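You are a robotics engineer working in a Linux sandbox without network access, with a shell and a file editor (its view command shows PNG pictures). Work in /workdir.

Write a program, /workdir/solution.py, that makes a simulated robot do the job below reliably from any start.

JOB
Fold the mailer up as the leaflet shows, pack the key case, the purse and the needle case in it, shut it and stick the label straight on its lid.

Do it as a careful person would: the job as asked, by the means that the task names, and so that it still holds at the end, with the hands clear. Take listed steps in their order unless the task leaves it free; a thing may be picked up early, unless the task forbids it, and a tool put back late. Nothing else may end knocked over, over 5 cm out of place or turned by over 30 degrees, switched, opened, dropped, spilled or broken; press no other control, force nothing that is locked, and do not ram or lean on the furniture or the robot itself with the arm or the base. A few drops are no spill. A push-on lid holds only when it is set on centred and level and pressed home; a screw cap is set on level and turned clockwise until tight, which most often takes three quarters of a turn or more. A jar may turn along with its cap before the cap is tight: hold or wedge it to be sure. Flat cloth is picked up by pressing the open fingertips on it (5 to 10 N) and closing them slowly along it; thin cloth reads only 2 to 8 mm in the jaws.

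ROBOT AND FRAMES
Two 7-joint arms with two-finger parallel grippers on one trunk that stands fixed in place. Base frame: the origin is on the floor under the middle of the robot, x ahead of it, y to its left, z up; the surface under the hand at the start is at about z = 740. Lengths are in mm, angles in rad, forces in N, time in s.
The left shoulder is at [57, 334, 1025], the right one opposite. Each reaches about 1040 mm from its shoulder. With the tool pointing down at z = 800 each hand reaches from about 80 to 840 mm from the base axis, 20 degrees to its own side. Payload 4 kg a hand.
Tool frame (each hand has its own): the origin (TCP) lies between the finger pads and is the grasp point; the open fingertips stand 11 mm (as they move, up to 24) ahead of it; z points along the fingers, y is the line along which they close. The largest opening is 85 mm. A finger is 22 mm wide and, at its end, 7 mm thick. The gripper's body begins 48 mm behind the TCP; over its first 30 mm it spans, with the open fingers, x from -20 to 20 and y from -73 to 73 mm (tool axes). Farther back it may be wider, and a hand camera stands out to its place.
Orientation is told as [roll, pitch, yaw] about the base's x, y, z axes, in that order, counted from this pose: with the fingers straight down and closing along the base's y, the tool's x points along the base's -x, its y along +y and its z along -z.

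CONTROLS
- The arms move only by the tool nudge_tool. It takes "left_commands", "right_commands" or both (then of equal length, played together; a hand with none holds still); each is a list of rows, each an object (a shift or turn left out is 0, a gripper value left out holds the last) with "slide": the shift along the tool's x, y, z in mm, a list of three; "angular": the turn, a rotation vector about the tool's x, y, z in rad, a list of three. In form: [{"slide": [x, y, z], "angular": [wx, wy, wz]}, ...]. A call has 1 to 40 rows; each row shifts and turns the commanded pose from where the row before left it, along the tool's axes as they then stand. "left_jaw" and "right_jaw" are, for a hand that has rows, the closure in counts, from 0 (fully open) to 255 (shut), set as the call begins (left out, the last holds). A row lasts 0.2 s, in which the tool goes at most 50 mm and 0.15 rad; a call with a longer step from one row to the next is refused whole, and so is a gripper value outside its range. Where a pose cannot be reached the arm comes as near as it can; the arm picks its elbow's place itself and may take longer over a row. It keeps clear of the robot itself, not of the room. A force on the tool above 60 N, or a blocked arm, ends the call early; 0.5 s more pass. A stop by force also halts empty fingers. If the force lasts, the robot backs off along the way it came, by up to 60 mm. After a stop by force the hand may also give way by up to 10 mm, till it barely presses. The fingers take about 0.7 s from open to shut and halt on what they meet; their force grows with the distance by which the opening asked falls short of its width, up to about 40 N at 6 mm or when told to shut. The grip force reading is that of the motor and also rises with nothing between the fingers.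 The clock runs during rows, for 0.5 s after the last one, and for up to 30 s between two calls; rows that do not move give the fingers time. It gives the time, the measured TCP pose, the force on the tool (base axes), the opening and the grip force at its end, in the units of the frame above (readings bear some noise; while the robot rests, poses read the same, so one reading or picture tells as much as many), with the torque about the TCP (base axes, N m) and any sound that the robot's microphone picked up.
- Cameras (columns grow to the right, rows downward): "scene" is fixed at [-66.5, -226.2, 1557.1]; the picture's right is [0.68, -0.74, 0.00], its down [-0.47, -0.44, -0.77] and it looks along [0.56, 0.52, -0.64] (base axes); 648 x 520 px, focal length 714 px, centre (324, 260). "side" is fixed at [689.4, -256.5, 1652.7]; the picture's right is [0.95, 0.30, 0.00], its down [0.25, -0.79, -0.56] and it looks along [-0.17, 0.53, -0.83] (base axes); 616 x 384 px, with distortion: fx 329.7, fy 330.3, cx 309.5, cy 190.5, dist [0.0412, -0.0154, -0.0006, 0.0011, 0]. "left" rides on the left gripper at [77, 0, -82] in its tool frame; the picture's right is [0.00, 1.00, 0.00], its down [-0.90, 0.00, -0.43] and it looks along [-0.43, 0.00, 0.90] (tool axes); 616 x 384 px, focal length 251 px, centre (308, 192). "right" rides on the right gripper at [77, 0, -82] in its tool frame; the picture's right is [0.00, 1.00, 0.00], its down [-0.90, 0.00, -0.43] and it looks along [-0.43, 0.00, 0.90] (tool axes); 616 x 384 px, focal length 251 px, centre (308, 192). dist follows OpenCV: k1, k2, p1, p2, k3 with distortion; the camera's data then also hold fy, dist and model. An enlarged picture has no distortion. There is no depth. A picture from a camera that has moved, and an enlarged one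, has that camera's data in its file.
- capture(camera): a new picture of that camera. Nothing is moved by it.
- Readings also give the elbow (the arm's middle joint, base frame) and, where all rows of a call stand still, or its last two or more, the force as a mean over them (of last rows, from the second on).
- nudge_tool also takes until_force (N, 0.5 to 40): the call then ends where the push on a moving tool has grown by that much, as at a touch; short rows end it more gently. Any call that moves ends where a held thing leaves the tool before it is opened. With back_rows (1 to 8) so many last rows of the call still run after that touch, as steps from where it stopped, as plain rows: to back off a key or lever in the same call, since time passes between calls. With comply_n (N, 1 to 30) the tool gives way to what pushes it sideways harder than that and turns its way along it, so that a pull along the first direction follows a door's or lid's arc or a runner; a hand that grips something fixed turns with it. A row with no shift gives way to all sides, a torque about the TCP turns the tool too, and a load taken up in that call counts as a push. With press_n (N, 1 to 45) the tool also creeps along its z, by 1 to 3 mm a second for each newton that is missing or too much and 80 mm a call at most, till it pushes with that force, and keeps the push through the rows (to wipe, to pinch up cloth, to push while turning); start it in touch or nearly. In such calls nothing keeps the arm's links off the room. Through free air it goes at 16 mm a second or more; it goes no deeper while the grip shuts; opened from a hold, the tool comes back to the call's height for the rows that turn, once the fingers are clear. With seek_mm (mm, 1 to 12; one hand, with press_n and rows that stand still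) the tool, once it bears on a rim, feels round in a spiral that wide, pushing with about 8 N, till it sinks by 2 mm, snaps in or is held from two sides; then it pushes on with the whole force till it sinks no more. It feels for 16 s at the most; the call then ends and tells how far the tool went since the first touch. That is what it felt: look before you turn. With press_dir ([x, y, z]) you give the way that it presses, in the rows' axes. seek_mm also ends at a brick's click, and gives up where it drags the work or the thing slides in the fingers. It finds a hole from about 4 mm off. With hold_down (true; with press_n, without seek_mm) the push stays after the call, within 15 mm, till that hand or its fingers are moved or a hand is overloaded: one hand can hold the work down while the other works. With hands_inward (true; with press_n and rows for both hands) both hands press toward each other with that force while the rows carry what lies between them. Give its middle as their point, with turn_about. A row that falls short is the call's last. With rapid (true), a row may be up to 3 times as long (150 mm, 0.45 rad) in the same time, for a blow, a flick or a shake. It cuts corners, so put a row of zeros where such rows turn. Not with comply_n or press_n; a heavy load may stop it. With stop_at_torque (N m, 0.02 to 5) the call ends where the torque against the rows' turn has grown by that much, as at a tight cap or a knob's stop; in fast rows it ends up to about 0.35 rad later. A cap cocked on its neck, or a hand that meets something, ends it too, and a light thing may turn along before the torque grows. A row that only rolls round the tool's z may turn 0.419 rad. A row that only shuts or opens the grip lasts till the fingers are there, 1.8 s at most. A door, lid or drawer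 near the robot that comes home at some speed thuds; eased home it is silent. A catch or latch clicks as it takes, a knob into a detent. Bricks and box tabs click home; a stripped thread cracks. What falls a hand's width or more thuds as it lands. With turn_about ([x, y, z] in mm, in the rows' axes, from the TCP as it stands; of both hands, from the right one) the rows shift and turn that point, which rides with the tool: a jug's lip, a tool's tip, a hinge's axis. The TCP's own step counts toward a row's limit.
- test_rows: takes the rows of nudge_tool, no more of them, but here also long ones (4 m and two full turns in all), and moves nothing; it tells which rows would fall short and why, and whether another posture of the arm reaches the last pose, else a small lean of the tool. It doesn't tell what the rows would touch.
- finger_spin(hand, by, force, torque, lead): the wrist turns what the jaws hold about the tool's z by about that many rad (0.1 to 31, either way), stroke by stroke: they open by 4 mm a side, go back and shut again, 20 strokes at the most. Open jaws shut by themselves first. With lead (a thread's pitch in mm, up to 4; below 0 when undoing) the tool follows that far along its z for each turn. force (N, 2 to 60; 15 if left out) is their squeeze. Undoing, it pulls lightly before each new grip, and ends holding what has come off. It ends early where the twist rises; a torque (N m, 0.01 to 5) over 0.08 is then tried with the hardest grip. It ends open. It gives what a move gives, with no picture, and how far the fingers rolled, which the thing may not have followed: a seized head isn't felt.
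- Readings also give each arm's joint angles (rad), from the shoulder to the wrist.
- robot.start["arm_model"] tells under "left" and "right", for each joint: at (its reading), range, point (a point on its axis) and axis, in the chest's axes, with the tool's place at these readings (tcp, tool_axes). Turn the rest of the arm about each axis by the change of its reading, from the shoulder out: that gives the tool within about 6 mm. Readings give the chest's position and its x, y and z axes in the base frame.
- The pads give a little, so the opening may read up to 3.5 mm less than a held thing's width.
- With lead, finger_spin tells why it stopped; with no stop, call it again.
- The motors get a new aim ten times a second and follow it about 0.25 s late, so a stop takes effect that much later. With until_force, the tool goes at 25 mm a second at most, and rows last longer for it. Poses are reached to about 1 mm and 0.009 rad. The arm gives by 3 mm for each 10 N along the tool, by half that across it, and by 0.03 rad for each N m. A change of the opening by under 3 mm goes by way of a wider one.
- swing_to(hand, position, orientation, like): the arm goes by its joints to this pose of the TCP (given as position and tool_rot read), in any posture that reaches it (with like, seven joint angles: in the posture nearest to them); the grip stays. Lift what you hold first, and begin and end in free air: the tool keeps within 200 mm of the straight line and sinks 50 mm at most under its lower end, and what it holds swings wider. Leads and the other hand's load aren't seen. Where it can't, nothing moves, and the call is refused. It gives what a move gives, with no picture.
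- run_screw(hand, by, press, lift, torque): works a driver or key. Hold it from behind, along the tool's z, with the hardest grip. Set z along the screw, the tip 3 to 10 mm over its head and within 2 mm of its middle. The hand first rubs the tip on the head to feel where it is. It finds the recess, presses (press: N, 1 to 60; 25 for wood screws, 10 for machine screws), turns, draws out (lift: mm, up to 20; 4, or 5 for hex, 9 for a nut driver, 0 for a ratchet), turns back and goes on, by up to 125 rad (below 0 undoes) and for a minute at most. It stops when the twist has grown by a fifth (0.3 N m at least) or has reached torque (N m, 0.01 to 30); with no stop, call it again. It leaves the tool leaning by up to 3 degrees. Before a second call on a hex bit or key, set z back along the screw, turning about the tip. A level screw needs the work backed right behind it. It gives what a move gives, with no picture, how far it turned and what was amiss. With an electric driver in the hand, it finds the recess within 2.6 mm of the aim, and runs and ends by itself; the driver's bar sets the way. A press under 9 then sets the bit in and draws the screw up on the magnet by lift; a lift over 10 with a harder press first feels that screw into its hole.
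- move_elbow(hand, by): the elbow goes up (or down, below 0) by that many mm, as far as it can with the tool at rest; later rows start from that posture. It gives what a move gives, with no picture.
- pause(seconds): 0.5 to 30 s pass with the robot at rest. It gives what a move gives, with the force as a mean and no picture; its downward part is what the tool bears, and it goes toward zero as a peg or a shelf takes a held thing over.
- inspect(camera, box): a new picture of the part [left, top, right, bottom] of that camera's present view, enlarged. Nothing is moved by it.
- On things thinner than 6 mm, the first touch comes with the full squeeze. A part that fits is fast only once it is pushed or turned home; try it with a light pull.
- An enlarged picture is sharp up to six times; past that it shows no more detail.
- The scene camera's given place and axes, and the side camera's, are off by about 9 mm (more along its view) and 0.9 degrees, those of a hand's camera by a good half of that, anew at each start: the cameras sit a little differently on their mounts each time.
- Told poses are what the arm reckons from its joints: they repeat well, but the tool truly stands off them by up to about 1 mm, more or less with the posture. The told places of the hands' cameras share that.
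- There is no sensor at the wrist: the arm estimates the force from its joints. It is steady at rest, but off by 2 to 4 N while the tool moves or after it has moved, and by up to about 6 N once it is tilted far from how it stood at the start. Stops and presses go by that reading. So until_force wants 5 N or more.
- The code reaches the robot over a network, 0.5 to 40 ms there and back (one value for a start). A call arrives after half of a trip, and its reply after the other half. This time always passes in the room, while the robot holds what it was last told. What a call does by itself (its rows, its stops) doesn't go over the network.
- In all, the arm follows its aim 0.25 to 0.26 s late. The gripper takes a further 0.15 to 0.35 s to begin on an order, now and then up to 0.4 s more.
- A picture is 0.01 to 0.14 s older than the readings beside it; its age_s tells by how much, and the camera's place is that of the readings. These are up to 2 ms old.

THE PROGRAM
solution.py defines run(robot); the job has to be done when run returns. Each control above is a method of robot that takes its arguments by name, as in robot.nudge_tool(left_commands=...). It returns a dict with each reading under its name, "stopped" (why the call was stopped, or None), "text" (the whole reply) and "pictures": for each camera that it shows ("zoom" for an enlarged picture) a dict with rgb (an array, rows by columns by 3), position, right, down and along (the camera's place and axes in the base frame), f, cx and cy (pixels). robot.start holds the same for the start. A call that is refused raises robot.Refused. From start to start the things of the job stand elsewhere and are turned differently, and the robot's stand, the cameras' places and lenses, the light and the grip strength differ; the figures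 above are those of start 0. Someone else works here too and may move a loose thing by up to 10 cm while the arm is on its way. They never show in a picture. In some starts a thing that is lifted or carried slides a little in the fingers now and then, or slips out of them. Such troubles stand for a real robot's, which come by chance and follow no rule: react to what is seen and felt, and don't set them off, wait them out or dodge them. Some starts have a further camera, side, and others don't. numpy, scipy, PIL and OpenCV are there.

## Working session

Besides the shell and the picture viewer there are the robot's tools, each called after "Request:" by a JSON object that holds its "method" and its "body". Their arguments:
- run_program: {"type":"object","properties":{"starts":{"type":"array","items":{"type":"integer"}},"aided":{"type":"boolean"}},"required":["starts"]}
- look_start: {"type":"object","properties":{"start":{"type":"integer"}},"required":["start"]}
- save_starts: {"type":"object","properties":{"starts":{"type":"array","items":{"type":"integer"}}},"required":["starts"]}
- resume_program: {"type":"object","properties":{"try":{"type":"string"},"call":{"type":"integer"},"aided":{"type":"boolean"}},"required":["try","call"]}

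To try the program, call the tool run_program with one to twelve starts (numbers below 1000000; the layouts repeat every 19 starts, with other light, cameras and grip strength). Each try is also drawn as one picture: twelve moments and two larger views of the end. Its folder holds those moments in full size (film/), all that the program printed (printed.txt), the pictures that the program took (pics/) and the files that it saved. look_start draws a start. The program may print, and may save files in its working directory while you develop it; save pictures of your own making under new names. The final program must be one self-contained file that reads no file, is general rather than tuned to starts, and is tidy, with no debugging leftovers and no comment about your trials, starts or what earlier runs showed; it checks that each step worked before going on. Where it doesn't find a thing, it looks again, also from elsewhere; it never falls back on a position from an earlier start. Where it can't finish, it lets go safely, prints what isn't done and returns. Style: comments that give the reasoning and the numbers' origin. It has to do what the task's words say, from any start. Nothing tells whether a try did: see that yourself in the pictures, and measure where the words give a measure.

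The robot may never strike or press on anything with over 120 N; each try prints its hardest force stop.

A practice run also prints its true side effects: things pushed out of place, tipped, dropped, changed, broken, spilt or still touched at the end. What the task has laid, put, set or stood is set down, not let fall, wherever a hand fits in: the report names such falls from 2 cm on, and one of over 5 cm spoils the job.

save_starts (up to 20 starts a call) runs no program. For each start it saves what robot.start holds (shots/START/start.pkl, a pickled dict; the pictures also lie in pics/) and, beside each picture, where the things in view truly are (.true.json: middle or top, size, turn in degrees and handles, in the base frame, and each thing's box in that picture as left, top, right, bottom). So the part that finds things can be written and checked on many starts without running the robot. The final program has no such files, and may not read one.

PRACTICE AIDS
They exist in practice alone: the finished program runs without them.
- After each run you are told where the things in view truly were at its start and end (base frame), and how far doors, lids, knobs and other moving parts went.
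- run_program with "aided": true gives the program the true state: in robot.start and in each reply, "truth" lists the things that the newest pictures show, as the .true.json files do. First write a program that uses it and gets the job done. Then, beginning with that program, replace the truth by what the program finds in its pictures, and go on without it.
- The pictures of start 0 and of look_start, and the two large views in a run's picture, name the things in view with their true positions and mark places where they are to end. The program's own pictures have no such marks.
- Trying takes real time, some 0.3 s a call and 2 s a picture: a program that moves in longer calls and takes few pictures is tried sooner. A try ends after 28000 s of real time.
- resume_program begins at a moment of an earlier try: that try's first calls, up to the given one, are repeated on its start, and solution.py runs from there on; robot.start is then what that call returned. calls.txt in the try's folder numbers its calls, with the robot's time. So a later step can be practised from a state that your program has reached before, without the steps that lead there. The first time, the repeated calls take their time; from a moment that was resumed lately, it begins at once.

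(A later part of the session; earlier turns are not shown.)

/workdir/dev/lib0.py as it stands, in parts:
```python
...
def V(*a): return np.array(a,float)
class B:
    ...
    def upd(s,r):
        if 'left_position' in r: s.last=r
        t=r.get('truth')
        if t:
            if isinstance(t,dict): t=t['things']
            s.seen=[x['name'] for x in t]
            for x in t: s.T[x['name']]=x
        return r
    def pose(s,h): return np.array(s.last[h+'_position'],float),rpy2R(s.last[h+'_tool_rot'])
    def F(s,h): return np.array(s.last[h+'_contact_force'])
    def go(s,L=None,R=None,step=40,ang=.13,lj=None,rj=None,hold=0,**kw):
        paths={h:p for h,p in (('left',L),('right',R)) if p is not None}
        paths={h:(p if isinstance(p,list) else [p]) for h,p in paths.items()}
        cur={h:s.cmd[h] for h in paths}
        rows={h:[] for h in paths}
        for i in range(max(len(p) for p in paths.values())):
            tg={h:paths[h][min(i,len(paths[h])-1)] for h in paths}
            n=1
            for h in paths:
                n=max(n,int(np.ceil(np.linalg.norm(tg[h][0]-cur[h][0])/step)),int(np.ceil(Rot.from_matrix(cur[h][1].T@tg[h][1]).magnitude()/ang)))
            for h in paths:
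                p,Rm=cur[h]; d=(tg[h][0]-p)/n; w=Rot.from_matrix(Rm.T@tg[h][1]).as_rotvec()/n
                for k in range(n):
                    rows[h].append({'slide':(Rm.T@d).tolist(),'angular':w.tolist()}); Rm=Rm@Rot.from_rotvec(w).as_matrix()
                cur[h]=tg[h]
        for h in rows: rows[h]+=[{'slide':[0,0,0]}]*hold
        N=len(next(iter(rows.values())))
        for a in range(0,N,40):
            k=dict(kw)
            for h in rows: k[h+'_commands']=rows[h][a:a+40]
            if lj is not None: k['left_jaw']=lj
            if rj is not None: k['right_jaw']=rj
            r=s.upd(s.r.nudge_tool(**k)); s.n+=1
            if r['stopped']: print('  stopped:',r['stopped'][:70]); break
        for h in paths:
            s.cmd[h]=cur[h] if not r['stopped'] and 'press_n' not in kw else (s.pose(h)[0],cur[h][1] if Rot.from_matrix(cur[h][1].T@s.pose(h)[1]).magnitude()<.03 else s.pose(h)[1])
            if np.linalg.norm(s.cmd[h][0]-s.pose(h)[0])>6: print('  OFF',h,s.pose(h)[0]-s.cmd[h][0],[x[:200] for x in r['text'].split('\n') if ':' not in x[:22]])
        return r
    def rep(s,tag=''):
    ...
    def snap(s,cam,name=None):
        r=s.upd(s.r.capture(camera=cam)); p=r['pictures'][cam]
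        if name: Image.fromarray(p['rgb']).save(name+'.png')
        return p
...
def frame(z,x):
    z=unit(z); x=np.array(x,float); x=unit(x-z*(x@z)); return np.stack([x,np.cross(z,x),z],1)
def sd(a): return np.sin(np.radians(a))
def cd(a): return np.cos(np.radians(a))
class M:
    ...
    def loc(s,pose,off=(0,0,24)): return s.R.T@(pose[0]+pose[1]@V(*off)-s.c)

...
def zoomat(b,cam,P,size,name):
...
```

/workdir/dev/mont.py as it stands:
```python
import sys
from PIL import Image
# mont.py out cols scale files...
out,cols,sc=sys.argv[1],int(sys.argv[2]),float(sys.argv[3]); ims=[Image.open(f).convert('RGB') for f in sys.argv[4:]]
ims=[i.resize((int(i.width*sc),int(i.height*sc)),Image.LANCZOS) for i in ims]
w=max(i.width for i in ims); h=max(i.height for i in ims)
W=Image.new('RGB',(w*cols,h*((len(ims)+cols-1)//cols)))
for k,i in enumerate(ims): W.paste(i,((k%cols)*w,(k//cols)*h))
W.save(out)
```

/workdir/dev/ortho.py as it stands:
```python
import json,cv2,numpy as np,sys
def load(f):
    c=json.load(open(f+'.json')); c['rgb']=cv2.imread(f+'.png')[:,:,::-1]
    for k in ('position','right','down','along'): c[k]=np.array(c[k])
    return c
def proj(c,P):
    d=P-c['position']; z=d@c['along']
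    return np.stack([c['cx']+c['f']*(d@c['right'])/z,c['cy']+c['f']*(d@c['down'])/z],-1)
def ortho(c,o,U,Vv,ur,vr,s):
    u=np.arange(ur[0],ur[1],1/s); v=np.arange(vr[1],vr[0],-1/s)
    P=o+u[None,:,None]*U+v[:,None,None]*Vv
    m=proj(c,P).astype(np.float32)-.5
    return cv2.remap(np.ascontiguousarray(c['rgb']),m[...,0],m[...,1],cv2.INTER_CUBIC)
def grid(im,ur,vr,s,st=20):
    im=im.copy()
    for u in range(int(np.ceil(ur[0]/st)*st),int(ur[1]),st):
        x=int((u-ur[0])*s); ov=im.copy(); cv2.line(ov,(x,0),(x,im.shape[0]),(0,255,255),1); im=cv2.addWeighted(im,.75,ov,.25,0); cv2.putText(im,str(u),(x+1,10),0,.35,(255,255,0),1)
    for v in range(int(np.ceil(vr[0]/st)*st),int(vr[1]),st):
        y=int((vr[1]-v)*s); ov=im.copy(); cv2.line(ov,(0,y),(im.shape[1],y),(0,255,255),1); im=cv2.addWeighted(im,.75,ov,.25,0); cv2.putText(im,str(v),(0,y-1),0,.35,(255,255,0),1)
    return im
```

```bash
cd /workdir; cat dev/lib0.py - > solution.py <<'EOF'
def run(robot):
    b=B(robot)
    m=M(b.T['mailer']['centre'],-88.7)
    Rr=frame([-sd(30)*.8,-sd(30)*.0,-cd(30)],[0,1,0])
    Rl=frame([0,0,-1],[0,-1,0])
    b.go(R=m.P((-30,45,150),Rr),L=m.P((-250,-145,150),frame([0,0,-1],[-1,-1,0])),lj=255,rj=255)
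    b.go(R=m.P((-30,45,12),Rr),L=m.P((-30,-150,20),frame([0,0,-1],[-1,-1,0])))
    Rl=frame([0,0,-1],[-.2,-1,0])
    r=b.go(R=b.cmd['right'],hold=3,press_n=25,hold_down=True,press_dir=(b.pose('right')[1].T@V(0,0,-1)).tolist()); print(m.loc(b.pose('right')))
    b.snap('left'); m=M(b.T['mailer']['centre'],-88.7)
    cor=np.array([[sx*11,sy*7,24] for sx in(-1,1) for sy in(-1,1)],float)
    w=cor@Rl.T; off=Rl.T@V(0,w[:,1].max(),w[:,2].min())
    P=lambda v,z: m.P((-30,v,z),Rl,off)
    def st(tag): 
        b.snap('left'); print('  ',tag,m.loc(b.pose('left'),off)[1:],'F',(m.R.T@b.F('left'))[1:],'FR',m.R.T@b.F('right'),b.T['mailer']['centre'],b.T['mailer front wall']['now'])
    b.go(L=[P(-136,20),P(-136,3),P(-136,-1)],hold=2); st('down')
    for v in (-129,-125,-121):
        b.go(L=P(v,-1),hold=2,step=3); st('in')
    r=59.6
    arc=lambda a: P(-61.4-r*cd(a),-1+r*sd(a))
    b.go(L=[arc(a) for a in (2,4,6,8)]); st('up')
    b.go(L=[arc(a) for a in (10,12,15)]); st('up')
    b.go(L=[arc(a) for a in (20,25,30)]); st('up')
    b.go(L=[arc(a) for a in (35,40)]); st('up')
    zoomat(b,'scene',m.P((-50,-130,0),Rl,(0,0,0))[0],200,'s0')
    b.go(L=[P(-150,40)]); st('off')
    if b.T['mailer front wall']['now']>8:
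        arc2=lambda a,r=45: P(-61.4-r*cd(a)-1.5*sd(a),1.5+r*sd(a)-1.5*cd(a))
        b.go(L=[P(-150,3),P(-130,3)])
        for A in (60,90,110,130):
            b.go(L=[arc2(a) for a in np.arange(40,A+1,10)]); st('at %d'%A)
            b.go(L=[arc2(a) for a in np.arange(A,39,-10)]+[P(-130,20)]); st('back')
        b.upd(robot.pause(seconds=10)); st('10s')
EOF
```

```text
(no output)
```

Request:
{"method": "run_program", "body": {"starts": [12], "aided": true}}

```text
start 12: the program ran to its end; ended at 50 s after 42 calls; force stops 0; side effects: or box is still touched; picture: runs/008_start12/film.png
truly, at the start (base frame, mm): mailer middle [516.0, 251.0, 741.0], turned -89.0 degrees; key case middle [454.0, 633.0, 748.0], turned 70.0 degrees; mailer inside top [520.0, 251.0, 743.0], turned -89.0 degrees; purse middle [682.0, 603.0, 749.0], turned 159.0 degrees; needle case middle [645.0, 478.0, 748.0], turned 106.0 degrees; label middle [651.0, 0.0, 815.0], turned -75.0 degrees; mailer right front ear middle [425.0, 126.0, 741.0], turned to -0.0 degrees (shut 90.0, open 0.0); mailer left inner wall middle [511.0, 459.0, 741.0], turned to 0.0 degrees (shut 90.0, open 0.0); mailer right wall top middle [521.0, 80.0, 741.0], turned to 0.0 degrees (shut 90.0, open 0.0); mailer right inner wall middle [521.0, 43.0, 741.0], turned to 0.0 degrees (shut 90.0, open 0.0); mailer right outer wall middle [520.0, 118.0, 741.0], turned to 0.0 degrees (shut 90.0, open 0.0); mailer left wall top middle [512.0, 421.0, 741.0], turned to 0.0 degrees (shut 90.0, open 0.0); mailer front wall middle [421.0, 248.0, 741.0], turned to 0.0 degrees (shut 90.0, open 0.0); mailer left outer wall middle [513.0, 384.0, 741.0], turned to 0.0 degrees (shut 90.0, open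 0.0); mailer left front ear middle [419.0, 371.0, 741.0], turned to -0.0 degrees (shut 90.0, open 0.0); mailer left back ear middle [608.0, 375.0, 741.0], turned to 0.0 degrees (shut 90.0, open 0.0)
truly, at the end (base frame, mm): mailer middle [536.0, 255.0, 741.0], turned -89.0 degrees; key case middle [454.0, 633.0, 748.0], turned 70.0 degrees; mailer inside top [540.0, 255.0, 743.0], turned -89.0 degrees; purse middle [682.0, 603.0, 749.0], turned 159.0 degrees; needle case middle [645.0, 478.0, 748.0], turned 106.0 degrees; label middle [651.0, 0.0, 815.0], turned -75.0 degrees; mailer back wall middle [632.0, 257.0, 742.0], turned to 0.1 degrees (shut 90.0, open 0.0); mailer front wall middle [442.0, 253.0, 751.0], turned to 16.0 degrees (shut 90.0, open 0.0); mailer left front ear middle [440.0, 376.0, 751.0], turned to 0.0 degrees (shut 90.0, open 0.0); mailer left outer wall middle [533.0, 388.0, 742.0], turned to 0.5 degrees (shut 90.0, open 0.0); mailer left back ear middle [628.0, 379.0, 742.0], turned to 0.4 degrees (shut 90.0, open 0.0); mailer right back ear middle [633.0, 134.0, 742.0], turned to 0.0 degrees (shut 90.0, open 0.0); mailer left wall top middle [533.0, 426.0, 742.0], turned to -0.0 degrees (shut 90.0, open 0.0); mailer right outer wall middle [539.0, 122.0, 742.0], turned to 0.5 degrees (shut 90.0, open 0.0); mailer lid middle [727.0, 259.0, 742.0], turned to -0.1 degrees (shut 90.0, open 0.0); mailer right front ear middle [445.0, 131.0, 751.0], turned to -0.0 degrees (shut 90.0, open 0.0)
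truly, parts that move: mailer right front ear turns from 90 (shut) to 0 (open) degrees: -0 at the start, -0 to -0 on the way, -0 at the end; mailer left inner wall turns from 90 (shut) to 0 (open) degrees: 0 at the start, 0 to 0 on the way, 0 at the end; mailer right wall top turns from 90 (shut) to 0 (open) degrees: 0 at the start, 0 to 0 on the way, 0 at the end; mailer right inner wall turns from 90 (shut) to 0 (open) degrees: 0 at the start, 0 to 0 on the way, 0 at the end; mailer right outer wall turns from 90 (shut) to 0 (open) degrees: 0 at the start, 0 to 0.5 on the way, 0.5 at the end; mailer left wall top turns from 90 (shut) to 0 (open) degrees: 0 at the start, 0 to 0 on the way, -0 at the end; mailer front wall turns from 90 (shut) to 0 (open) degrees: 0 at the start, 0 to 40.1 on the way, 16 at the end; mailer left outer wall turns from 90 (shut) to 0 (open) degrees: 0 at the start, 0 to 0.5 on the way, 0.5 at the end
[-31.8  47.3   3.2]
   down [-136.3   -0.1] F [-0.7  2.3] FR [ 6.1 -5.8 23.5] [518.0, 253.0, 741.0] 0.0
   in [-129.5   -0.1] F [-0.9  5.3] FR [ 5.  -4.9 23.9] [518.0, 253.0, 741.0] 0.0
   in [-129.    -0.1] F [-5.3  6. ] FR [ 4.4 -4.2 23.4] [519.0, 253.0, 741.0] -0.0
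   in [-126.6   -0.1] F [-6.   7.7] FR [ 4.1 -2.8 24.3] [521.0, 254.0, 741.0] -0.0
   up [-125.8    5.6] F [-7.1  0. ] FR [ 3.7 -2.3 24. ] [521.0, 254.0, 741.0] 4.7
  OFF left [-5.4  0.9 -2.4] ['right_still pressing with: 25', "left joints allow a turn about the tool's z of: [6.283, -1.047]"]
   up [-124.8   11.8] F [-7.  -0.7] FR [ 3.  -1.6 24. ] [522.0, 254.0, 742.0] 10.1
  OFF left [-6.2  1.3 -1.8] ['right_still pressing with: 25', "left joints allow a turn about the tool's z of: [6.283, -1.047]"]
   up [-119.6   26.8] F [-7.2 -0.7] FR [ 1.2 -0.1 23.9] [522.0, 255.0, 741.0] 21.6
  OFF left [-6.9  1.2 -0.7] ['right_still pressing with: 25', "left joints allow a turn about the tool's z of: [6.283, -1.047]"]
   up [-114.4   36.4] F [-8.4  2.4] FR [ 0.8  0.4 23.4] [523.0, 255.0, 741.0] 30.3
   off [-149.7   39.8] F [2.9 1.3] FR [ 0.8  0.4 23.7] [523.0, 255.0, 741.0] 9.0
  OFF left [-9.6  0.4  1.2] ['right_still pressing with: 25', "left joints allow a turn about the tool's z of: [6.283, -1.047]"]
   at 60 [-95.3  40.7] F [-14.8   9.2] FR [-0.2  4.4 24. ] [537.0, 255.0, 741.0] 40.1
   back [-129.7   20.1] F [ 1.6 -0.3] FR [ 0.2  3.7 24.2] [537.0, 255.0, 741.0] 16.0
   at 90 [-62.2  46.4] F [0.1 0.6] FR [ 0.3  3.8 24.5] [537.0, 255.0, 741.0] 16.0
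   back [-130.1   20.2] F [0.2 1.2] FR [-0.   4.  24.1] [537.0, 255.0, 741.0] 16.0
   at 110 [-47.1  44.1] F [0.1 0.9] FR [ 0.2  4.  24.5] [537.0, 255.0, 741.0] 16.0
   back [-130.    20.2] F [ 1.2 -0.6] FR [-0.2  4.  23.9] [536.0, 255.0, 741.0] 16.0
   at 130 [-33.1  36.2] F [1.  0.1] FR [ 0.3  3.9 24. ] [536.0, 255.0, 741.0] 16.0
   back [-130.4   19.8] F [1.5 2.3] FR [ 0.2  3.5 24.2] [536.0, 255.0, 741.0] 16.0
   10s [-129.5   20.1] F [-0.8  2.3] FR [ 0.3  3.5 24.4] [536.0, 255.0, 741.0] 16.0
```

```bash
cd /workdir; cat dev/lib0.py - > solution.py <<'EOF'
import pickle
def run(robot):
    b=B(robot)
    out=[]
    # right camera looks along +y, horizontally; tool tilted
    Rr=frame([0,cd(25.4),-sd(25.4)],[0,0,-1])
    b.go(R=(V(480,-100,1000),frame([0,1,-1],[0,-1,-1])),L=(V(480,420,900),frame([0,0,-1],[0,1,0])),lj=255)
    b.go(R=(V(480,-100,1020),Rr))
    def shot(n):
        p,R=b.pose('left'); c=zoomat(b,'right',p+V(0,0,75),420,n); c2=zoomat(b,'right',p+V(0,0,5),200,n+'b'); out.append((n,c,c2,p,R)); print(n,p,b.last['left_grip_width'])
    shot('front_closed')
    b.go(L=b.cmd['left'],lj=0,hold=4); shot('front_open')
    b.go(L=(V(480,420,900),frame([0,0,-1],[1,0,0])),lj=255); shot('side_closed')
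    pickle.dump(out,open('grip.pkl','wb'))
    for j in (0,30,60,90,120,150,180,200,210,220,230,240):
        b.go(L=b.cmd['left'],lj=j,hold=2); print(j,b.last['left_grip_width'],end='; ')
EOF
```

```text
(no output)
```

Request:
{"method": "run_program", "body": {"starts": [12]}}

```text
start 12: the program ran to its end; ended at 31 s after 28 calls; force stops 0; side effects: none; picture: runs/009_start12/film.png
truly, at the start (base frame, mm): mailer middle [516.0, 251.0, 741.0], turned -89.0 degrees; key case middle [454.0, 633.0, 748.0], turned 70.0 degrees; mailer inside top [520.0, 251.0, 743.0], turned -89.0 degrees; purse middle [682.0, 603.0, 749.0], turned 159.0 degrees; needle case middle [645.0, 478.0, 748.0], turned 106.0 degrees; label middle [651.0, 0.0, 815.0], turned -75.0 degrees; mailer right front ear middle [425.0, 126.0, 741.0], turned to -0.0 degrees (shut 90.0, open 0.0); mailer left inner wall middle [511.0, 459.0, 741.0], turned to 0.0 degrees (shut 90.0, open 0.0); mailer right wall top middle [521.0, 80.0, 741.0], turned to 0.0 degrees (shut 90.0, open 0.0); mailer right inner wall middle [521.0, 43.0, 741.0], turned to 0.0 degrees (shut 90.0, open 0.0); mailer right outer wall middle [520.0, 118.0, 741.0], turned to 0.0 degrees (shut 90.0, open 0.0); mailer left wall top middle [512.0, 421.0, 741.0], turned to 0.0 degrees (shut 90.0, open 0.0); mailer front wall middle [421.0, 248.0, 741.0], turned to 0.0 degrees (shut 90.0, open 0.0); mailer left outer wall middle [513.0, 384.0, 741.0], turned to 0.0 degrees (shut 90.0, open 0.0); mailer left front ear middle [419.0, 371.0, 741.0], turned to -0.0 degrees (shut 90.0, open 0.0); mailer left back ear middle [608.0, 375.0, 741.0], turned to 0.0 degrees (shut 90.0, open 0.0)
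truly, at the end (base frame, mm): mailer middle [516.0, 251.0, 741.0], turned -89.0 degrees; key case middle [454.0, 633.0, 748.0], turned 70.0 degrees; mailer inside top [520.0, 251.0, 743.0], turned -89.0 degrees; purse middle [682.0, 603.0, 749.0], turned 159.0 degrees; needle case middle [645.0, 478.0, 748.0], turned 106.0 degrees; label middle [651.0, 0.0, 815.0], turned -75.0 degrees; mailer left wall top middle [512.0, 421.0, 741.0], turned to 0.0 degrees (shut 90.0, open 0.0); mailer left outer wall middle [513.0, 384.0, 741.0], turned to 0.0 degrees (shut 90.0, open 0.0); mailer left inner wall middle [511.0, 459.0, 741.0], turned to 0.0 degrees (shut 90.0, open 0.0); mailer left front ear middle [419.0, 371.0, 741.0], turned to -0.0 degrees (shut 90.0, open 0.0); mailer left back ear middle [608.0, 375.0, 741.0], turned to 0.0 degrees (shut 90.0, open 0.0); mailer front wall middle [421.0, 248.0, 741.0], turned to 0.0 degrees (shut 90.0, open 0.0); pocket wall middle [584.0, -205.0, 805.0], turned -90.0 degrees; mailer back wall middle [612.0, 253.0, 741.0], turned to -0.0 degrees (shut 90.0, open 0.0); top frame middle [465.0, -205.0, 761.0], turned -90.0 degrees; leather gusset middle [643.0, -153.0, 805.0], turned -90.0 degrees
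truly, parts that move: mailer right front ear turns from 90 (shut) to 0 (open) degrees: -0 at the start, -0 to -0 on the way, -0 at the end; mailer left inner wall turns from 90 (shut) to 0 (open) degrees: 0 at the start, 0 to 0 on the way, 0 at the end; mailer right wall top turns from 90 (shut) to 0 (open) degrees: 0 at the start, 0 to 0 on the way, 0 at the end; mailer right inner wall turns from 90 (shut) to 0 (open) degrees: 0 at the start, 0 to 0 on the way, 0 at the end; mailer right outer wall turns from 90 (shut) to 0 (open) degrees: 0 at the start, 0 to 0 on the way, 0 at the end; mailer left wall top turns from 90 (shut) to 0 (open) degrees: 0 at the start, 0 to 0 on the way, 0 at the end; mailer front wall turns from 90 (shut) to 0 (open) degrees: 0 at the start, 0 to 0 on the way, 0 at the end; mailer left outer wall turns from 90 (shut) to 0 (open) degrees: 0 at the start, 0 to 0 on the way, 0 at the end
  OFF right [-5.7 10.2  0.5] ['right hand out of reach, approached as far as the arm can: row 14 (row 14: joint 6, 7 at its end (1 is at the shoulder); short by 13.0 mm and 0.105 rad)', "left joints allow a turn about the tool's z of: [5.411, -2.793]", "right joints allow a turn about the tool's z of: [6.109, 0.0]"]
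  OFF right [ -7.4   9.  -17.1] ['right hand out of reach, approached as far as the arm can: row 1 (row 1: joint 6, 7 at its end (1 is at the shoulder); short by 5.0 mm and 0.052 rad)', "right joints allow a turn about the tool's z of: [6.109, 0.0]"]
front_closed [480.  420.2 900.6] 0.0
front_open [480.  420.2 900.6] 84.7
side_closed [479.6 420.2 900.2] 0.0
0 85.3; 30 75.1; 60 65.3; 90 55.1; 120 45.2; 150 34.7; 180 24.8; 200 18.0; 210 15.0; 220 11.9; 230 8.2; 240 4.8;
```

```bash
cd /workdir; d=$(ls -d runs/*|tail -1); python3 -c "
import sys,pickle; sys.path.insert(0,'dev')
from ortho import *
o=pickle.load(open('$d/grip.pkl','rb')); ims=[]
for n,c,c2,p,R in o:
    U=R[:,1] if n.startswith('front') else R[:,0]
    ur,vr=(-100,100) if n.startswith('front') else (-80,120),(-30,200)
    im=ortho(c,p,U,-R[:,2],ur,vr,3); im2=ortho(c2,p,U,-R[:,2],ur,vr,3); k=cv2.erode((im2.sum(2)>0).astype('uint8'),np.ones((9,9)))>0; im[k]=im2[k]
    im=(255*(im/255.)**.6).astype('uint8'); ims.append(grid(im,ur,vr,3,20)); print(c['position'],p)
cv2.imwrite('tmp/a.png',np.hstack(ims)[:,:,::-1])
"
```

```text
[ 462.2 -202.5 1005.2] [480.  420.2 900.6]
[ 462.3 -202.5 1005.3] [480.  420.2 900.6]
[ 462.3 -202.5 1005.2] [479.6 420.2 900.2]
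```

View /workdir/tmp/a.png

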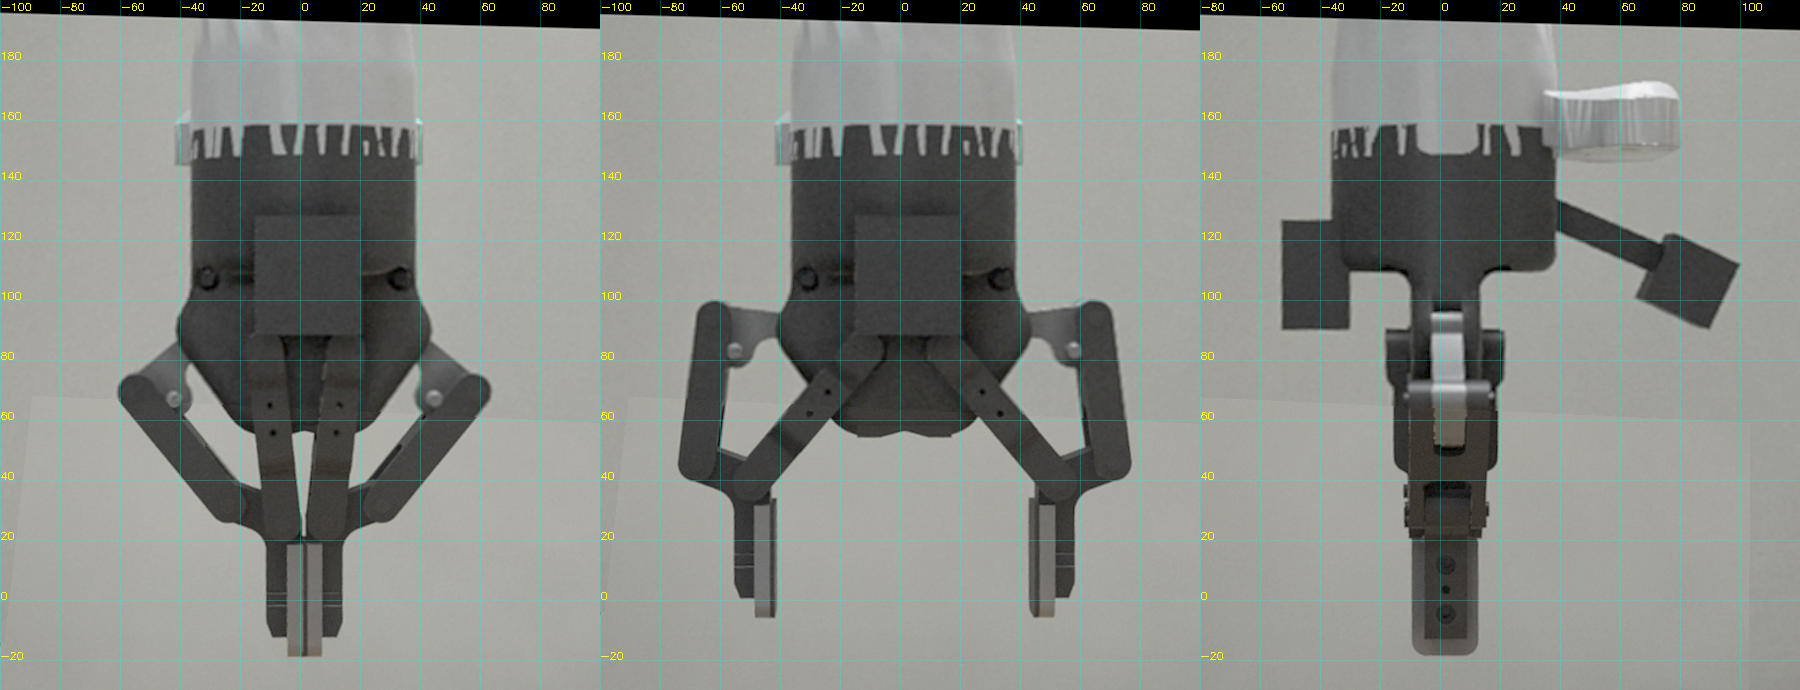

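```bash
cd /workdir
cat dev/lib0.py - > solution.py <<'EOF'
def run(robot):
    b=B(robot)
    m=M(b.T['mailer']['centre'],-88.7)
    Rr=frame([-sd(30)*.8,-sd(30)*.5,-cd(30)],[0,1,0])
    b.go(R=m.P((-30,75,150),Rr),L=m.P((-250,-145,150),frame([0,0,-1],[-1,-1,0])),lj=255,rj=255)
    b.go(R=m.P((-30,75,12),Rr),L=m.P((-30,-150,20),frame([0,0,-1],[-1,-1,0])))
    Rl=frame([0,0,-1],[-.2,-1,0])
    r=b.go(R=b.cmd['right'],hold=3,press_n=25,hold_down=True,press_dir=(b.pose('right')[1].T@V(0,0,-1)).tolist()); print(m.loc(b.pose('right')))
    b.snap('left'); m=M(b.T['mailer']['centre'],-88.7)
    cor=np.array([[sx*11,sy*6,24] for sx in(-1,1) for sy in(-1,1)],float)
    w=cor@Rl.T; off=Rl.T@V(0,w[:,1].max(),w[:,2].min())
    P=lambda v,z: m.P((-30,v,z),Rl,off)
    def st(tag): 
        b.snap('left'); print('  ',tag,m.loc(b.pose('left'),off)[1:],'F',(m.R.T@b.F('left'))[1:],'HR',m.loc(b.pose('right')),b.T['mailer']['centre'],b.T['mailer front wall']['now'])
    b.go(L=[P(-136,20),P(-136,3),P(-136,-1),P(-129,-1),P(-125,-1),P(-120,-1)],hold=2); st('in')
    r=58
    arc=lambda a: P(-61.4-r*cd(a),-1+r*sd(a))
    b.go(L=[arc(a) for a in (3,6,10,15,20,25,30,40,50,60,70,80)]); st('up')
    for A in (80,100,120,140,160,175):
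        b.go(L=[arc(a) for a in np.arange(max(A-40,80),A+1,10)]+[arc(A)],hold=2); st('at %d'%A)
        if A==120: b.upd(robot.pause(seconds=15)); st('held')
        if A<130: b.go(L=[arc(a) for a in np.arange(A,79,-10)]+[P(-135,56)])
        else: b.go(L=[arc(a) for a in np.arange(A,79,-10)])
        st('back')
        if A==120: b.upd(robot.pause(seconds=15)); st('free')
    b.upd(robot.pause(seconds=20)); st('20s')
    # bend back
    b.go(L=[P(-72,90),P(10,90),P(10,55)])
    for v in (-70,-95):
        b.go(L=P(v,55 if v>-80 else 40),step=10,hold=2); st('rev')
        b.go(L=P(0,55),step=15); st('free')
EOF
```

```text
(no output)
```

Request:
{"method": "run_program", "body": {"starts": [12], "aided": true}}

```text
start 12: the program ran to its end; ended at 104 s after 47 calls; force stops 0; side effects: none; picture: runs/010_start12/film.png
truly, at the start (base frame, mm): mailer middle [516.0, 251.0, 741.0], turned -89.0 degrees; key case middle [454.0, 633.0, 748.0], turned 70.0 degrees; mailer inside top [520.0, 251.0, 743.0], turned -89.0 degrees; purse middle [682.0, 603.0, 749.0], turned 159.0 degrees; needle case middle [645.0, 478.0, 748.0], turned 106.0 degrees; label middle [651.0, 0.0, 815.0], turned -75.0 degrees; mailer right front ear middle [425.0, 126.0, 741.0], turned to -0.0 degrees (shut 90.0, open 0.0); mailer left inner wall middle [511.0, 459.0, 741.0], turned to 0.0 degrees (shut 90.0, open 0.0); mailer right wall top middle [521.0, 80.0, 741.0], turned to 0.0 degrees (shut 90.0, open 0.0); mailer right inner wall middle [521.0, 43.0, 741.0], turned to 0.0 degrees (shut 90.0, open 0.0); mailer right outer wall middle [520.0, 118.0, 741.0], turned to 0.0 degrees (shut 90.0, open 0.0); mailer left wall top middle [512.0, 421.0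, 741.0], turned to 0.0 degrees (shut 90.0, open 0.0); mailer front wall middle [421.0, 248.0, 741.0], turned to 0.0 degrees (shut 90.0, open 0.0); mailer left outer wall middle [513.0, 384.0, 741.0], turned to 0.0 degrees (shut 90.0, open 0.0); mailer left front ear middle [419.0, 371.0, 741.0], turned to -0.0 degrees (shut 90.0, open 0.0); mailer left back ear middle [608.0, 375.0, 741.0], turned to 0.0 degrees (shut 90.0, open 0.0)
truly, at the end (base frame, mm): mailer middle [516.0, 251.0, 741.0], turned -89.0 degrees; key case middle [454.0, 633.0, 748.0], turned 70.0 degrees; mailer inside top [520.0, 251.0, 743.0], turned -89.0 degrees; purse middle [682.0, 603.0, 749.0], turned 159.0 degrees; needle case middle [645.0, 478.0, 748.0], turned 106.0 degrees; label middle [651.0, 0.0, 815.0], turned -75.0 degrees; mailer right outer wall middle [520.0, 118.0, 741.0], turned to 0.0 degrees (shut 90.0, open 0.0); mailer right front ear middle [425.0, 126.0, 741.0], turned to -0.0 degrees (shut 90.0, open 0.0); mailer front wall middle [421.0, 248.0, 741.0], turned to 0.0 degrees (shut 90.0, open 0.0); mailer right wall top middle [521.0, 80.0, 741.0], turned to 0.0 degrees (shut 90.0, open 0.0); mailer left back ear middle [608.0, 375.0, 741.0], turned to 0.0 degrees (shut 90.0, open 0.0); mailer right back ear middle [614.0, 130.0, 741.0], turned to 0.0 degrees (shut 90.0, open 0.0); mailer back wall middle [612.0, 253.0, 741.0], turned to -0.0 degrees (shut 90.0, open 0.0); mailer right inner wall middle [521.0, 43.0, 741.0], turned to 0.0 degrees (shut 90.0, open 0.0); mailer left inner wall middle [511.0, 459.0, 741.0], turned to 0.0 degrees (shut 90.0, open 0.0); mailer left wall top middle [512.0, 421.0, 741.0], turned to 0.0 degrees (shut 90.0, open 0.0)
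truly, parts that move: mailer right front ear turns from 90 (shut) to 0 (open) degrees: -0 at the start, -0 to -0 on the way, -0 at the end; mailer left inner wall turns from 90 (shut) to 0 (open) degrees: 0 at the start, 0 to 0 on the way, 0 at the end; mailer right wall top turns from 90 (shut) to 0 (open) degrees: 0 at the start, 0 to 0 on the way, 0 at the end; mailer right inner wall turns from 90 (shut) to 0 (open) degrees: 0 at the start, 0 to 0 on the way, 0 at the end; mailer right outer wall turns from 90 (shut) to 0 (open) degrees: 0 at the start, 0 to 0 on the way, 0 at the end; mailer left wall top turns from 90 (shut) to 0 (open) degrees: 0 at the start, 0 to 0 on the way, 0 at the end; mailer front wall turns from 90 (shut) to 0 (open) degrees: 0 at the start, 0 to 0 on the way, 0 at the end; mailer left outer wall turns from 90 (shut) to 0 (open) degrees: 0 at the start, 0 to 0 on the way, 0 at the end
-44.9  84.1] [516.0, 251.0, 741.0] 0.0
   free [-18.3 139.1] F [-0.5 -2. ] HR [ 60.  -44.8  84.5] [516.0, 251.0, 741.0] 0.0
  OFF left [104.8 161.3  82.8] ['right_still pressing with: 25', "left joints allow a turn about the tool's z of: [6.283, -0.524]"]
   at 140 [ 90.6 119.1] F [0.5 1.8] HR [ 60.  -44.6  84.4] [516.0, 251.0, 741.0] 0.0
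  OFF left [108.9 141.   83.3] ['right_still pressing with: 25', "left joints allow a turn about the tool's z of: [6.283, -0.698]"]
   back [ 39.7 139.4] F [ 0.1 -0.1] HR [ 60.  -44.7  84.2] [516.0, 251.0, 741.0] 0.0
  OFF left [103.7 165.   83. ] ['right_still pressing with: 25', "left joints allow a turn about the tool's z of: [6.283, -0.524]"]
   at 160 [ 99.7 101.8] F [1.4 1.7] HR [ 60.  -44.6  84.4] [516.0, 251.0, 741.0] 0.0
  OFF left [109.  140.4  83. ] ['right_still pressing with: 25', "left joints allow a turn about the tool's z of: [6.283, -0.698]"]
   back [ 39.8 139.1] F [1.3 0.7] HR [ 60.  -44.7  84.2] [516.0, 251.0, 741.0] 0.0
  OFF left [103.8 165.5  82.8] ['right_still pressing with: 25', "left joints allow a turn about the tool's z of: [6.283, -0.524]"]
   at 175 [103.   86.9] F [ 0.5 -0.6] HR [ 60.  -44.6  84.4] [516.0, 251.0, 741.0] 0.0
  OFF left [109.1 142.6  82.9] ['right_still pressing with: 25', "left joints allow a turn about the tool's z of: [6.283, -0.698]"]
   back [ 45.  139.7] F [2.8 0.5] HR [ 60.1 -44.7  84.2] [516.0, 251.0, 741.0] 0.0
   20s [ 45.1 139.5] F [ 1.5 -0.5] HR [ 60.  -44.6  84.4] [516.0, 251.0, 741.0] 0.0
  OFF left [102.6 171.6  82.6] ['right_still pressing with: 25', "left joints allow a turn about the tool's z of: [6.283, -0.524]"]
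  OFF left [109.2 141.9  82.7] ['right_still pressing with: 25', "left joints allow a turn about the tool's z of: [6.283, -0.698]"]
   rev [ 41.5 137.7] F [2.9 0.6] HR [ 60.  -44.6  84.4] [516.0, 251.0, 741.0] 0.0
  OFF left [102.9 167.4  82.1] ['right_still pressing with: 25', "left joints allow a turn about the tool's z of: [6.283, -0.524]"]
   free [105.8 137.1] F [1.6 1.3] HR [ 59.9 -44.5  84.5] [516.0, 251.0, 741.0] 0.0
  OFF left [111.3 132.1  82.9] ['right_still pressing with: 25', "left joints allow a turn about the tool's z of: [6.283, -0.698]"]
   rev [ 18.4 122.9] F [2.  1.3] HR [ 60.  -44.6  84.4] [516.0, 251.0, 741.0] 0.0
  OFF left [103.4 167.6  82.6] ['right_still pressing with: 25', "left joints allow a turn about the tool's z of: [6.283, -0.524]"]
   free [106.3 137.6] F [ 1.7 -0.7] HR [ 60.  -44.6  84.6] [516.0, 251.0, 741.0] 0.0
```

```bash
cd /workdir; d=$(ls -d runs/*|tail -1); grep -v OFF $d/printed.txt | head -8
```

```text
[ 59.9 -44.2  99.5]
   in [-4.6 82.3] F [-0.4  0.3] HR [ 60.  -44.8  84.5] [516.0, 251.0, 741.0] 0.0
   up [ 40.7 138.8] F [0.9 0.7] HR [ 60.  -44.7  84.7] [516.0, 251.0, 741.0] 0.0
   at 80 [ 40.4 139.2] F [0.1 1.4] HR [ 60.1 -44.8  84.5] [516.0, 251.0, 741.0] 0.0
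   back [-19.2 139.4] F [ 0.7 -0.1] HR [ 60.1 -44.9  84.2] [516.0, 251.0, 741.0] 0.0
   at 100 [ 58.6 138.9] F [1.6 1.2] HR [ 60.  -44.8  84.5] [516.0, 251.0, 741.0] 0.0
   back [-18.9 139.7] F [0.9 0.7] HR [ 60.  -44.9  84.3] [516.0, 251.0, 741.0] 0.0
   at 120 [ 76.7 131.8] F [0.1 2. ] HR [ 60.  -44.8  84.5] [516.0, 251.0, 741.0] 0.0
```

```bash
cd /workdir; d=$(ls -d runs/*|tail -1); head -3 $d/printed.txt | cut -c1-700
```

```text
  OFF left [56.4 42.2 45.9] ['right hand out of reach, approached as far as the arm can: row 12 (row 12: joint 4, 6 at its end (1 is at the shoulder); short by 12.0 mm and 0.105 rad)', "left joints allow a turn about the tool's z of: [6.283, -1.92]", "right joints allow a turn about the tool's z of: [3.84, -2.094]"]
  OFF right [-121.6 -110.8   49.4] ['right hand out of reach, approached as far as the arm can: row 12 (row 12: joint 4, 6 at its end (1 is at the shoulder); short by 12.0 mm and 0.105 rad)', "left joints allow a turn about the tool's z of: [6.283, -1.92]", "right joints allow a turn about the tool's z of: [3.84, -2.094]"]
  OFF left [114.4 117.2  84. ] ['right hand out of reach, approached as far as the arm can: row 5 (row 5: joint 4 at its end (1 is at the shoulder); short by 20.0 mm and 0.0 rad)', "left joints allow a turn about the tool's z of: [6.283, -1.396]", "right joints allow a turn about the tool's z of: [3.84, -2.094]"]
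```

```bash
cd /workdir; cat > dev/kin.py <<'EOF'
import numpy as np,pickle,json,glob
from scipy.spatial.transform import Rotation as Rot
R0=np.diag([-1.,1,-1])
def rv(w):
    t=np.linalg.norm(w)
    if t<1e-12: return np.eye(3)
    k=w/t; K=np.array([[0,-k[2],k[1]],[k[2],0,-k[0]],[-k[1],k[0],0]]); return np.eye(3)+np.sin(t)*K+(1-np.cos(t))*K@K
class Arm:
    def __init__(s,m,chest):
        s.q0=np.array(m['at']); s.pt=np.array(m['point'])+chest; s.ax=np.array(m['axis']); s.ax/=np.linalg.norm(s.ax,axis=1)[:,None]
        s.tcp=np.array(m['tcp'])+chest; s.R=Rot.from_matrix(np.array(m['tool_axes']).T).as_matrix(); s.lim=np.array(m['range']); s.q=s.q0.copy()
    def fk(s,q):
        R=np.eye(3); t=np.zeros(3); P=[];A=[]
        for i in range(7):
            p=R@s.pt[i]+t; a=R@s.ax[i]; P.append(p);A.append(a)
            Q=rv(a*(q[i]-s.q0[i])); R=Q@R; t=Q@(t-p)+p
        return R@s.tcp+t,R@s.R,np.array(P),np.array(A)
    def ik(s,p,R,q=None,it=30):
        q=(s.q if q is None else q).copy()
        for k in range(it):
            x,Q,P,A=s.fk(q); e=np.r_[(p-x)/300,Rot.from_matrix(R@Q.T).as_rotvec()]
            if np.abs(e).max()<2e-4 and k>2: break
            J=np.vstack([np.cross(A,x-P).T/300,A.T]); free=np.ones(7)
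            for _ in range(3):
                Jf=J*free; Ji=Jf.T@np.linalg.inv(Jf@Jf.T+1e-4*np.eye(6)); n=np.zeros(7); n[2]=-.1*q[2] if k<3 else 0
                dq=Ji@e+(np.eye(7)-Ji@Jf)@(n*free); dq*=min(1,.3/np.abs(dq).max().clip(1e-9))
                bad=((q+dq<s.lim[:,0])&(q<=s.lim[:,0]+1e-6))|((q+dq>s.lim[:,1])&(q>=s.lim[:,1]-1e-6))
                if not (bad&(free>0)).any(): break
                free[bad]=0
            q=np.clip(q+dq*free,s.lim[:,0],s.lim[:,1])
        x,Q,P,A=s.fk(q); return q,np.linalg.norm(p-x),Rot.from_matrix(R@Q.T).magnitude()
def hand_boxes(w):
    "centre, half size, rotation in the tool frame for opening w"
    I=np.eye(3); y=w/2+5.5; s=(y-13.2+12.4)/66.6; tip=24-66.6*(1-np.sqrt(1-min(((w/2-1.5+13.2-0)/66.6),.99)**2))*0
    tip=24-13*(w/85)**2.2; B=[]
    for g in(-1,1):
        B.append(([0,g*(w/2+3.2),tip-18.5],[11,3.2,18.5],I)); B.append(([0,g*(w/2+9.5),tip-24],[7,3.2,17.5],I))
        def link(a,b,hx,hy):
            a=np.array([0,g*a[0],a[1]]);b=np.array([0,g*b[0],b[1]]); z=b-a; L=np.linalg.norm(z); z=z/L; x=np.array([1.,0,0]); B.append(((a+b)/2,[hx,hy,L/2+hy*.8],np.stack([x,np.cross(z,x),z],1)))
        f=w/85
        link((w/2+6,tip-44),(w/2+25,tip-51),13,6.5)
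        link((w/2+25,tip-51),(54+8*f,-64-24*f),14,6.5)
        link((w/2+6+4,tip-44-14*(1-f)-8*f),(13,-77),19.5,5.5)
    B+=[([0,0,-78],[12,40,28],I),([0,0,-140],[36,36,36],I),([-42.5,0,-103],[11.5,17,19],I),([81,0,-100],[13,14,13],rv(np.array([0,-.44,0]))),([54,0,-120],[20,6,5],rv(np.array([0,-.44,0]))),([56,0,-153],[22,45,13],I),([0,0,-245],[42,42,70],I)]
    return [(np.array(c,float),np.array(h,float),R) for c,h,R in B]
_G=np.array([[a,b,c] for a in(-1,0,1) for b in(-1,0,1) for c in(-1,-.5,0,.5,1)])
def hand_pts(w): return np.vstack([c+(_G*h)@R.T for c,h,R in hand_boxes(w)])
def hand_dist(P,p,R,w):
    L=(P-p)@R; d=1e9
    for c,h,Q in hand_boxes(w): d=min(d,np.linalg.norm(np.maximum(np.abs((L-c)@Q)-h,0),axis=1).min())
    return d
class Refused(Exception): pass
class Fake:
    "kinematics only"
    Refused=Refused
    def __init__(s,n):
        s.start=pickle.load(open(f'/workdir/shots/{n}/start.pkl','rb')); T={}
        for f in glob.glob(f'/workdir/shots/{n}/pics/*.true.json'):
            for t in json.load(open(f))['things']: T[t['name']]=t
        s.start['truth']=list(T.values()); s.H=('left','right'); s.t=0; s.n=0
        s.arm={h:Arm(s.start['arm_model'][h],np.array(s.start['chest position'])) for h in s.H}
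        s.cmd={h:s.arm[h].fk(s.arm[h].q)[:2] for h in s.H}; s.w={h:85. for h in s.H}
    def reply(s):
        r={'stopped':None,'text':'','t':s.t,'truth':s.start['truth'],'pictures':dict(s.start['pictures'],zoom=s.start['pictures']['scene'])}
        for h in s.H:
            p,R=s.cmd[h]; r.update({h+'_position':list(p),h+'_tool_rot':list(Rot.from_matrix(R@R0.T).as_euler('xyz')),h+'_contact_force':[0,0,0],h+'_grip_width':s.w[h],h+'_joint angles':list(s.arm[h].q),h+'_wrist_torque':[0,0,0],h+'_grasp_force':0})
        return r
    def nudge_tool(s,**k):
        s.n+=1; bad={}; dm=1e9
        for h in s.H:
            if h+'_jaw' in k and h+'_commands' in k: s.w[h]=max(0,85.3-.336*k[h+'_jaw'])
        N=len(k.get('left_commands') or k.get('right_commands'))
        for i in range(N):
            for h in s.H:
                if h+'_commands' not in k: continue
                r=k[h+'_commands'][i]; p,R=s.cmd[h]; p=p+R@np.array(r.get('slide',[0,0,0.])); R=R@rv(np.array(r.get('angular',[0,0,0.]),float)); s.cmd[h]=p,R
                a=s.arm[h]; a.q,e,g=a.ik(p,R)
                if (e>2 or g>.02) and h not in bad: bad[h]=(i,round(e),round(g,2),np.round(a.q,2))
            p,R=s.cmd['left']; dm=min(dm,hand_dist(p+hand_pts(s.w['left'])@R.T,*s.cmd['right'],s.w['right']))
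        if bad: print('!! call',s.n,'short',bad)
        if dm<20: print('!! call',s.n,'hands %.0f mm apart'%dm)
        s.t+=.2*N+.5; return s.reply()
    def pause(s,seconds): s.t+=seconds; return s.reply()
    def capture(s,camera): return s.reply()
    def inspect(s,camera,box): return s.reply()
EOF
cat > dev/dry.py <<'EOF'
import sys,os,io,contextlib; sys.path[:0]=['/workdir/dev','/workdir']
import kin,solution
os.chdir('/workdir/tmp'); o=io.StringIO()
try:
    with contextlib.redirect_stdout(o): r=kin.Fake(int(sys.argv[1])); solution.run(r)
finally: print('\n'.join(l for l in o.getvalue().split('\n') if l.startswith('!!'))[:3000],'t=%.0f'%r.t)
EOF
python3 dev/dry.py 12 | head -4
python3 - <<'EOF'
s=open('dev/lib0.py').read()
s=s.replace("            if r['stopped']: print('  stopped:'","            bad=[x for x in r['text'].split('\\n') if 'out of reach' in x or 'short by' in x]\n            if bad: raise RuntimeError(bad)\n            if r['stopped']: print('  stopped:'")
s=s.replace("[0])>6: print('  OFF',h,s.pose(h)[0]-s.cmd[h][0],[x[:200] for x in r['text'].split('\\n') if ':' not in x[:22]])","[0])>12: print('  OFF',h,s.pose(h)[0]-s.cmd[h][0])")
old=open('dev/lib0.py').read()
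open('dev/lib0.py','w').write(s)
t=open('solution.py').read().replace(old,s).replace("frame([-sd(30)*.8,-sd(30)*.5,-cd(30)],[0,1,0])","frame([-sd(40),0,-cd(40)],[0,1,0])").replace("(-30,75,","(-30,55,")
open('solution.py','w').write(t)
EOF
python3 dev/dry.py 12
```

```text
!! call 1 short {'right': (11, 5, 0.02, array([ 0.8,  1.2,  0.6,  0. , -0.9,  2. ,  0.8]))}
!! call 2 short {'right': (0, 29, 0.1, array([ 0.7,  1.4,  2.4,  0. , -2.9,  1.6, -0.7]))}
!! call 3 short {'right': (0, 23, 0.08, array([ 0.7,  1.6,  2.4,  0. , -2.9,  1.5, -0.6]))}
!! call 16 hands 18 mm apart
!! call 14 hands 11 mm apart
!! call 15 hands 11 mm apart
!! call 16 hands 4 mm apart
!! call 17 hands 4 mm apart
!! call 18 hands 17 mm apart
!! call 19 hands 19 mm apart
!! call 20 hands 19 mm apart
!! call 22 hands 19 mm apart t=98
```

```bash
cd /workdir; sed -i 's/(-30,55,/(-5,40,/g; s/m.P((-30,v,z),Rl,off)/m.P((-30-(25 if z>30 or v>-70 else 0),v,z),Rl,off)/; s/\[-sd(40),0,-cd(40)\]/[-sd(45),0,-cd(45)]/' solution.py; python3 dev/dry.py 12
```

```text
 t=98
```

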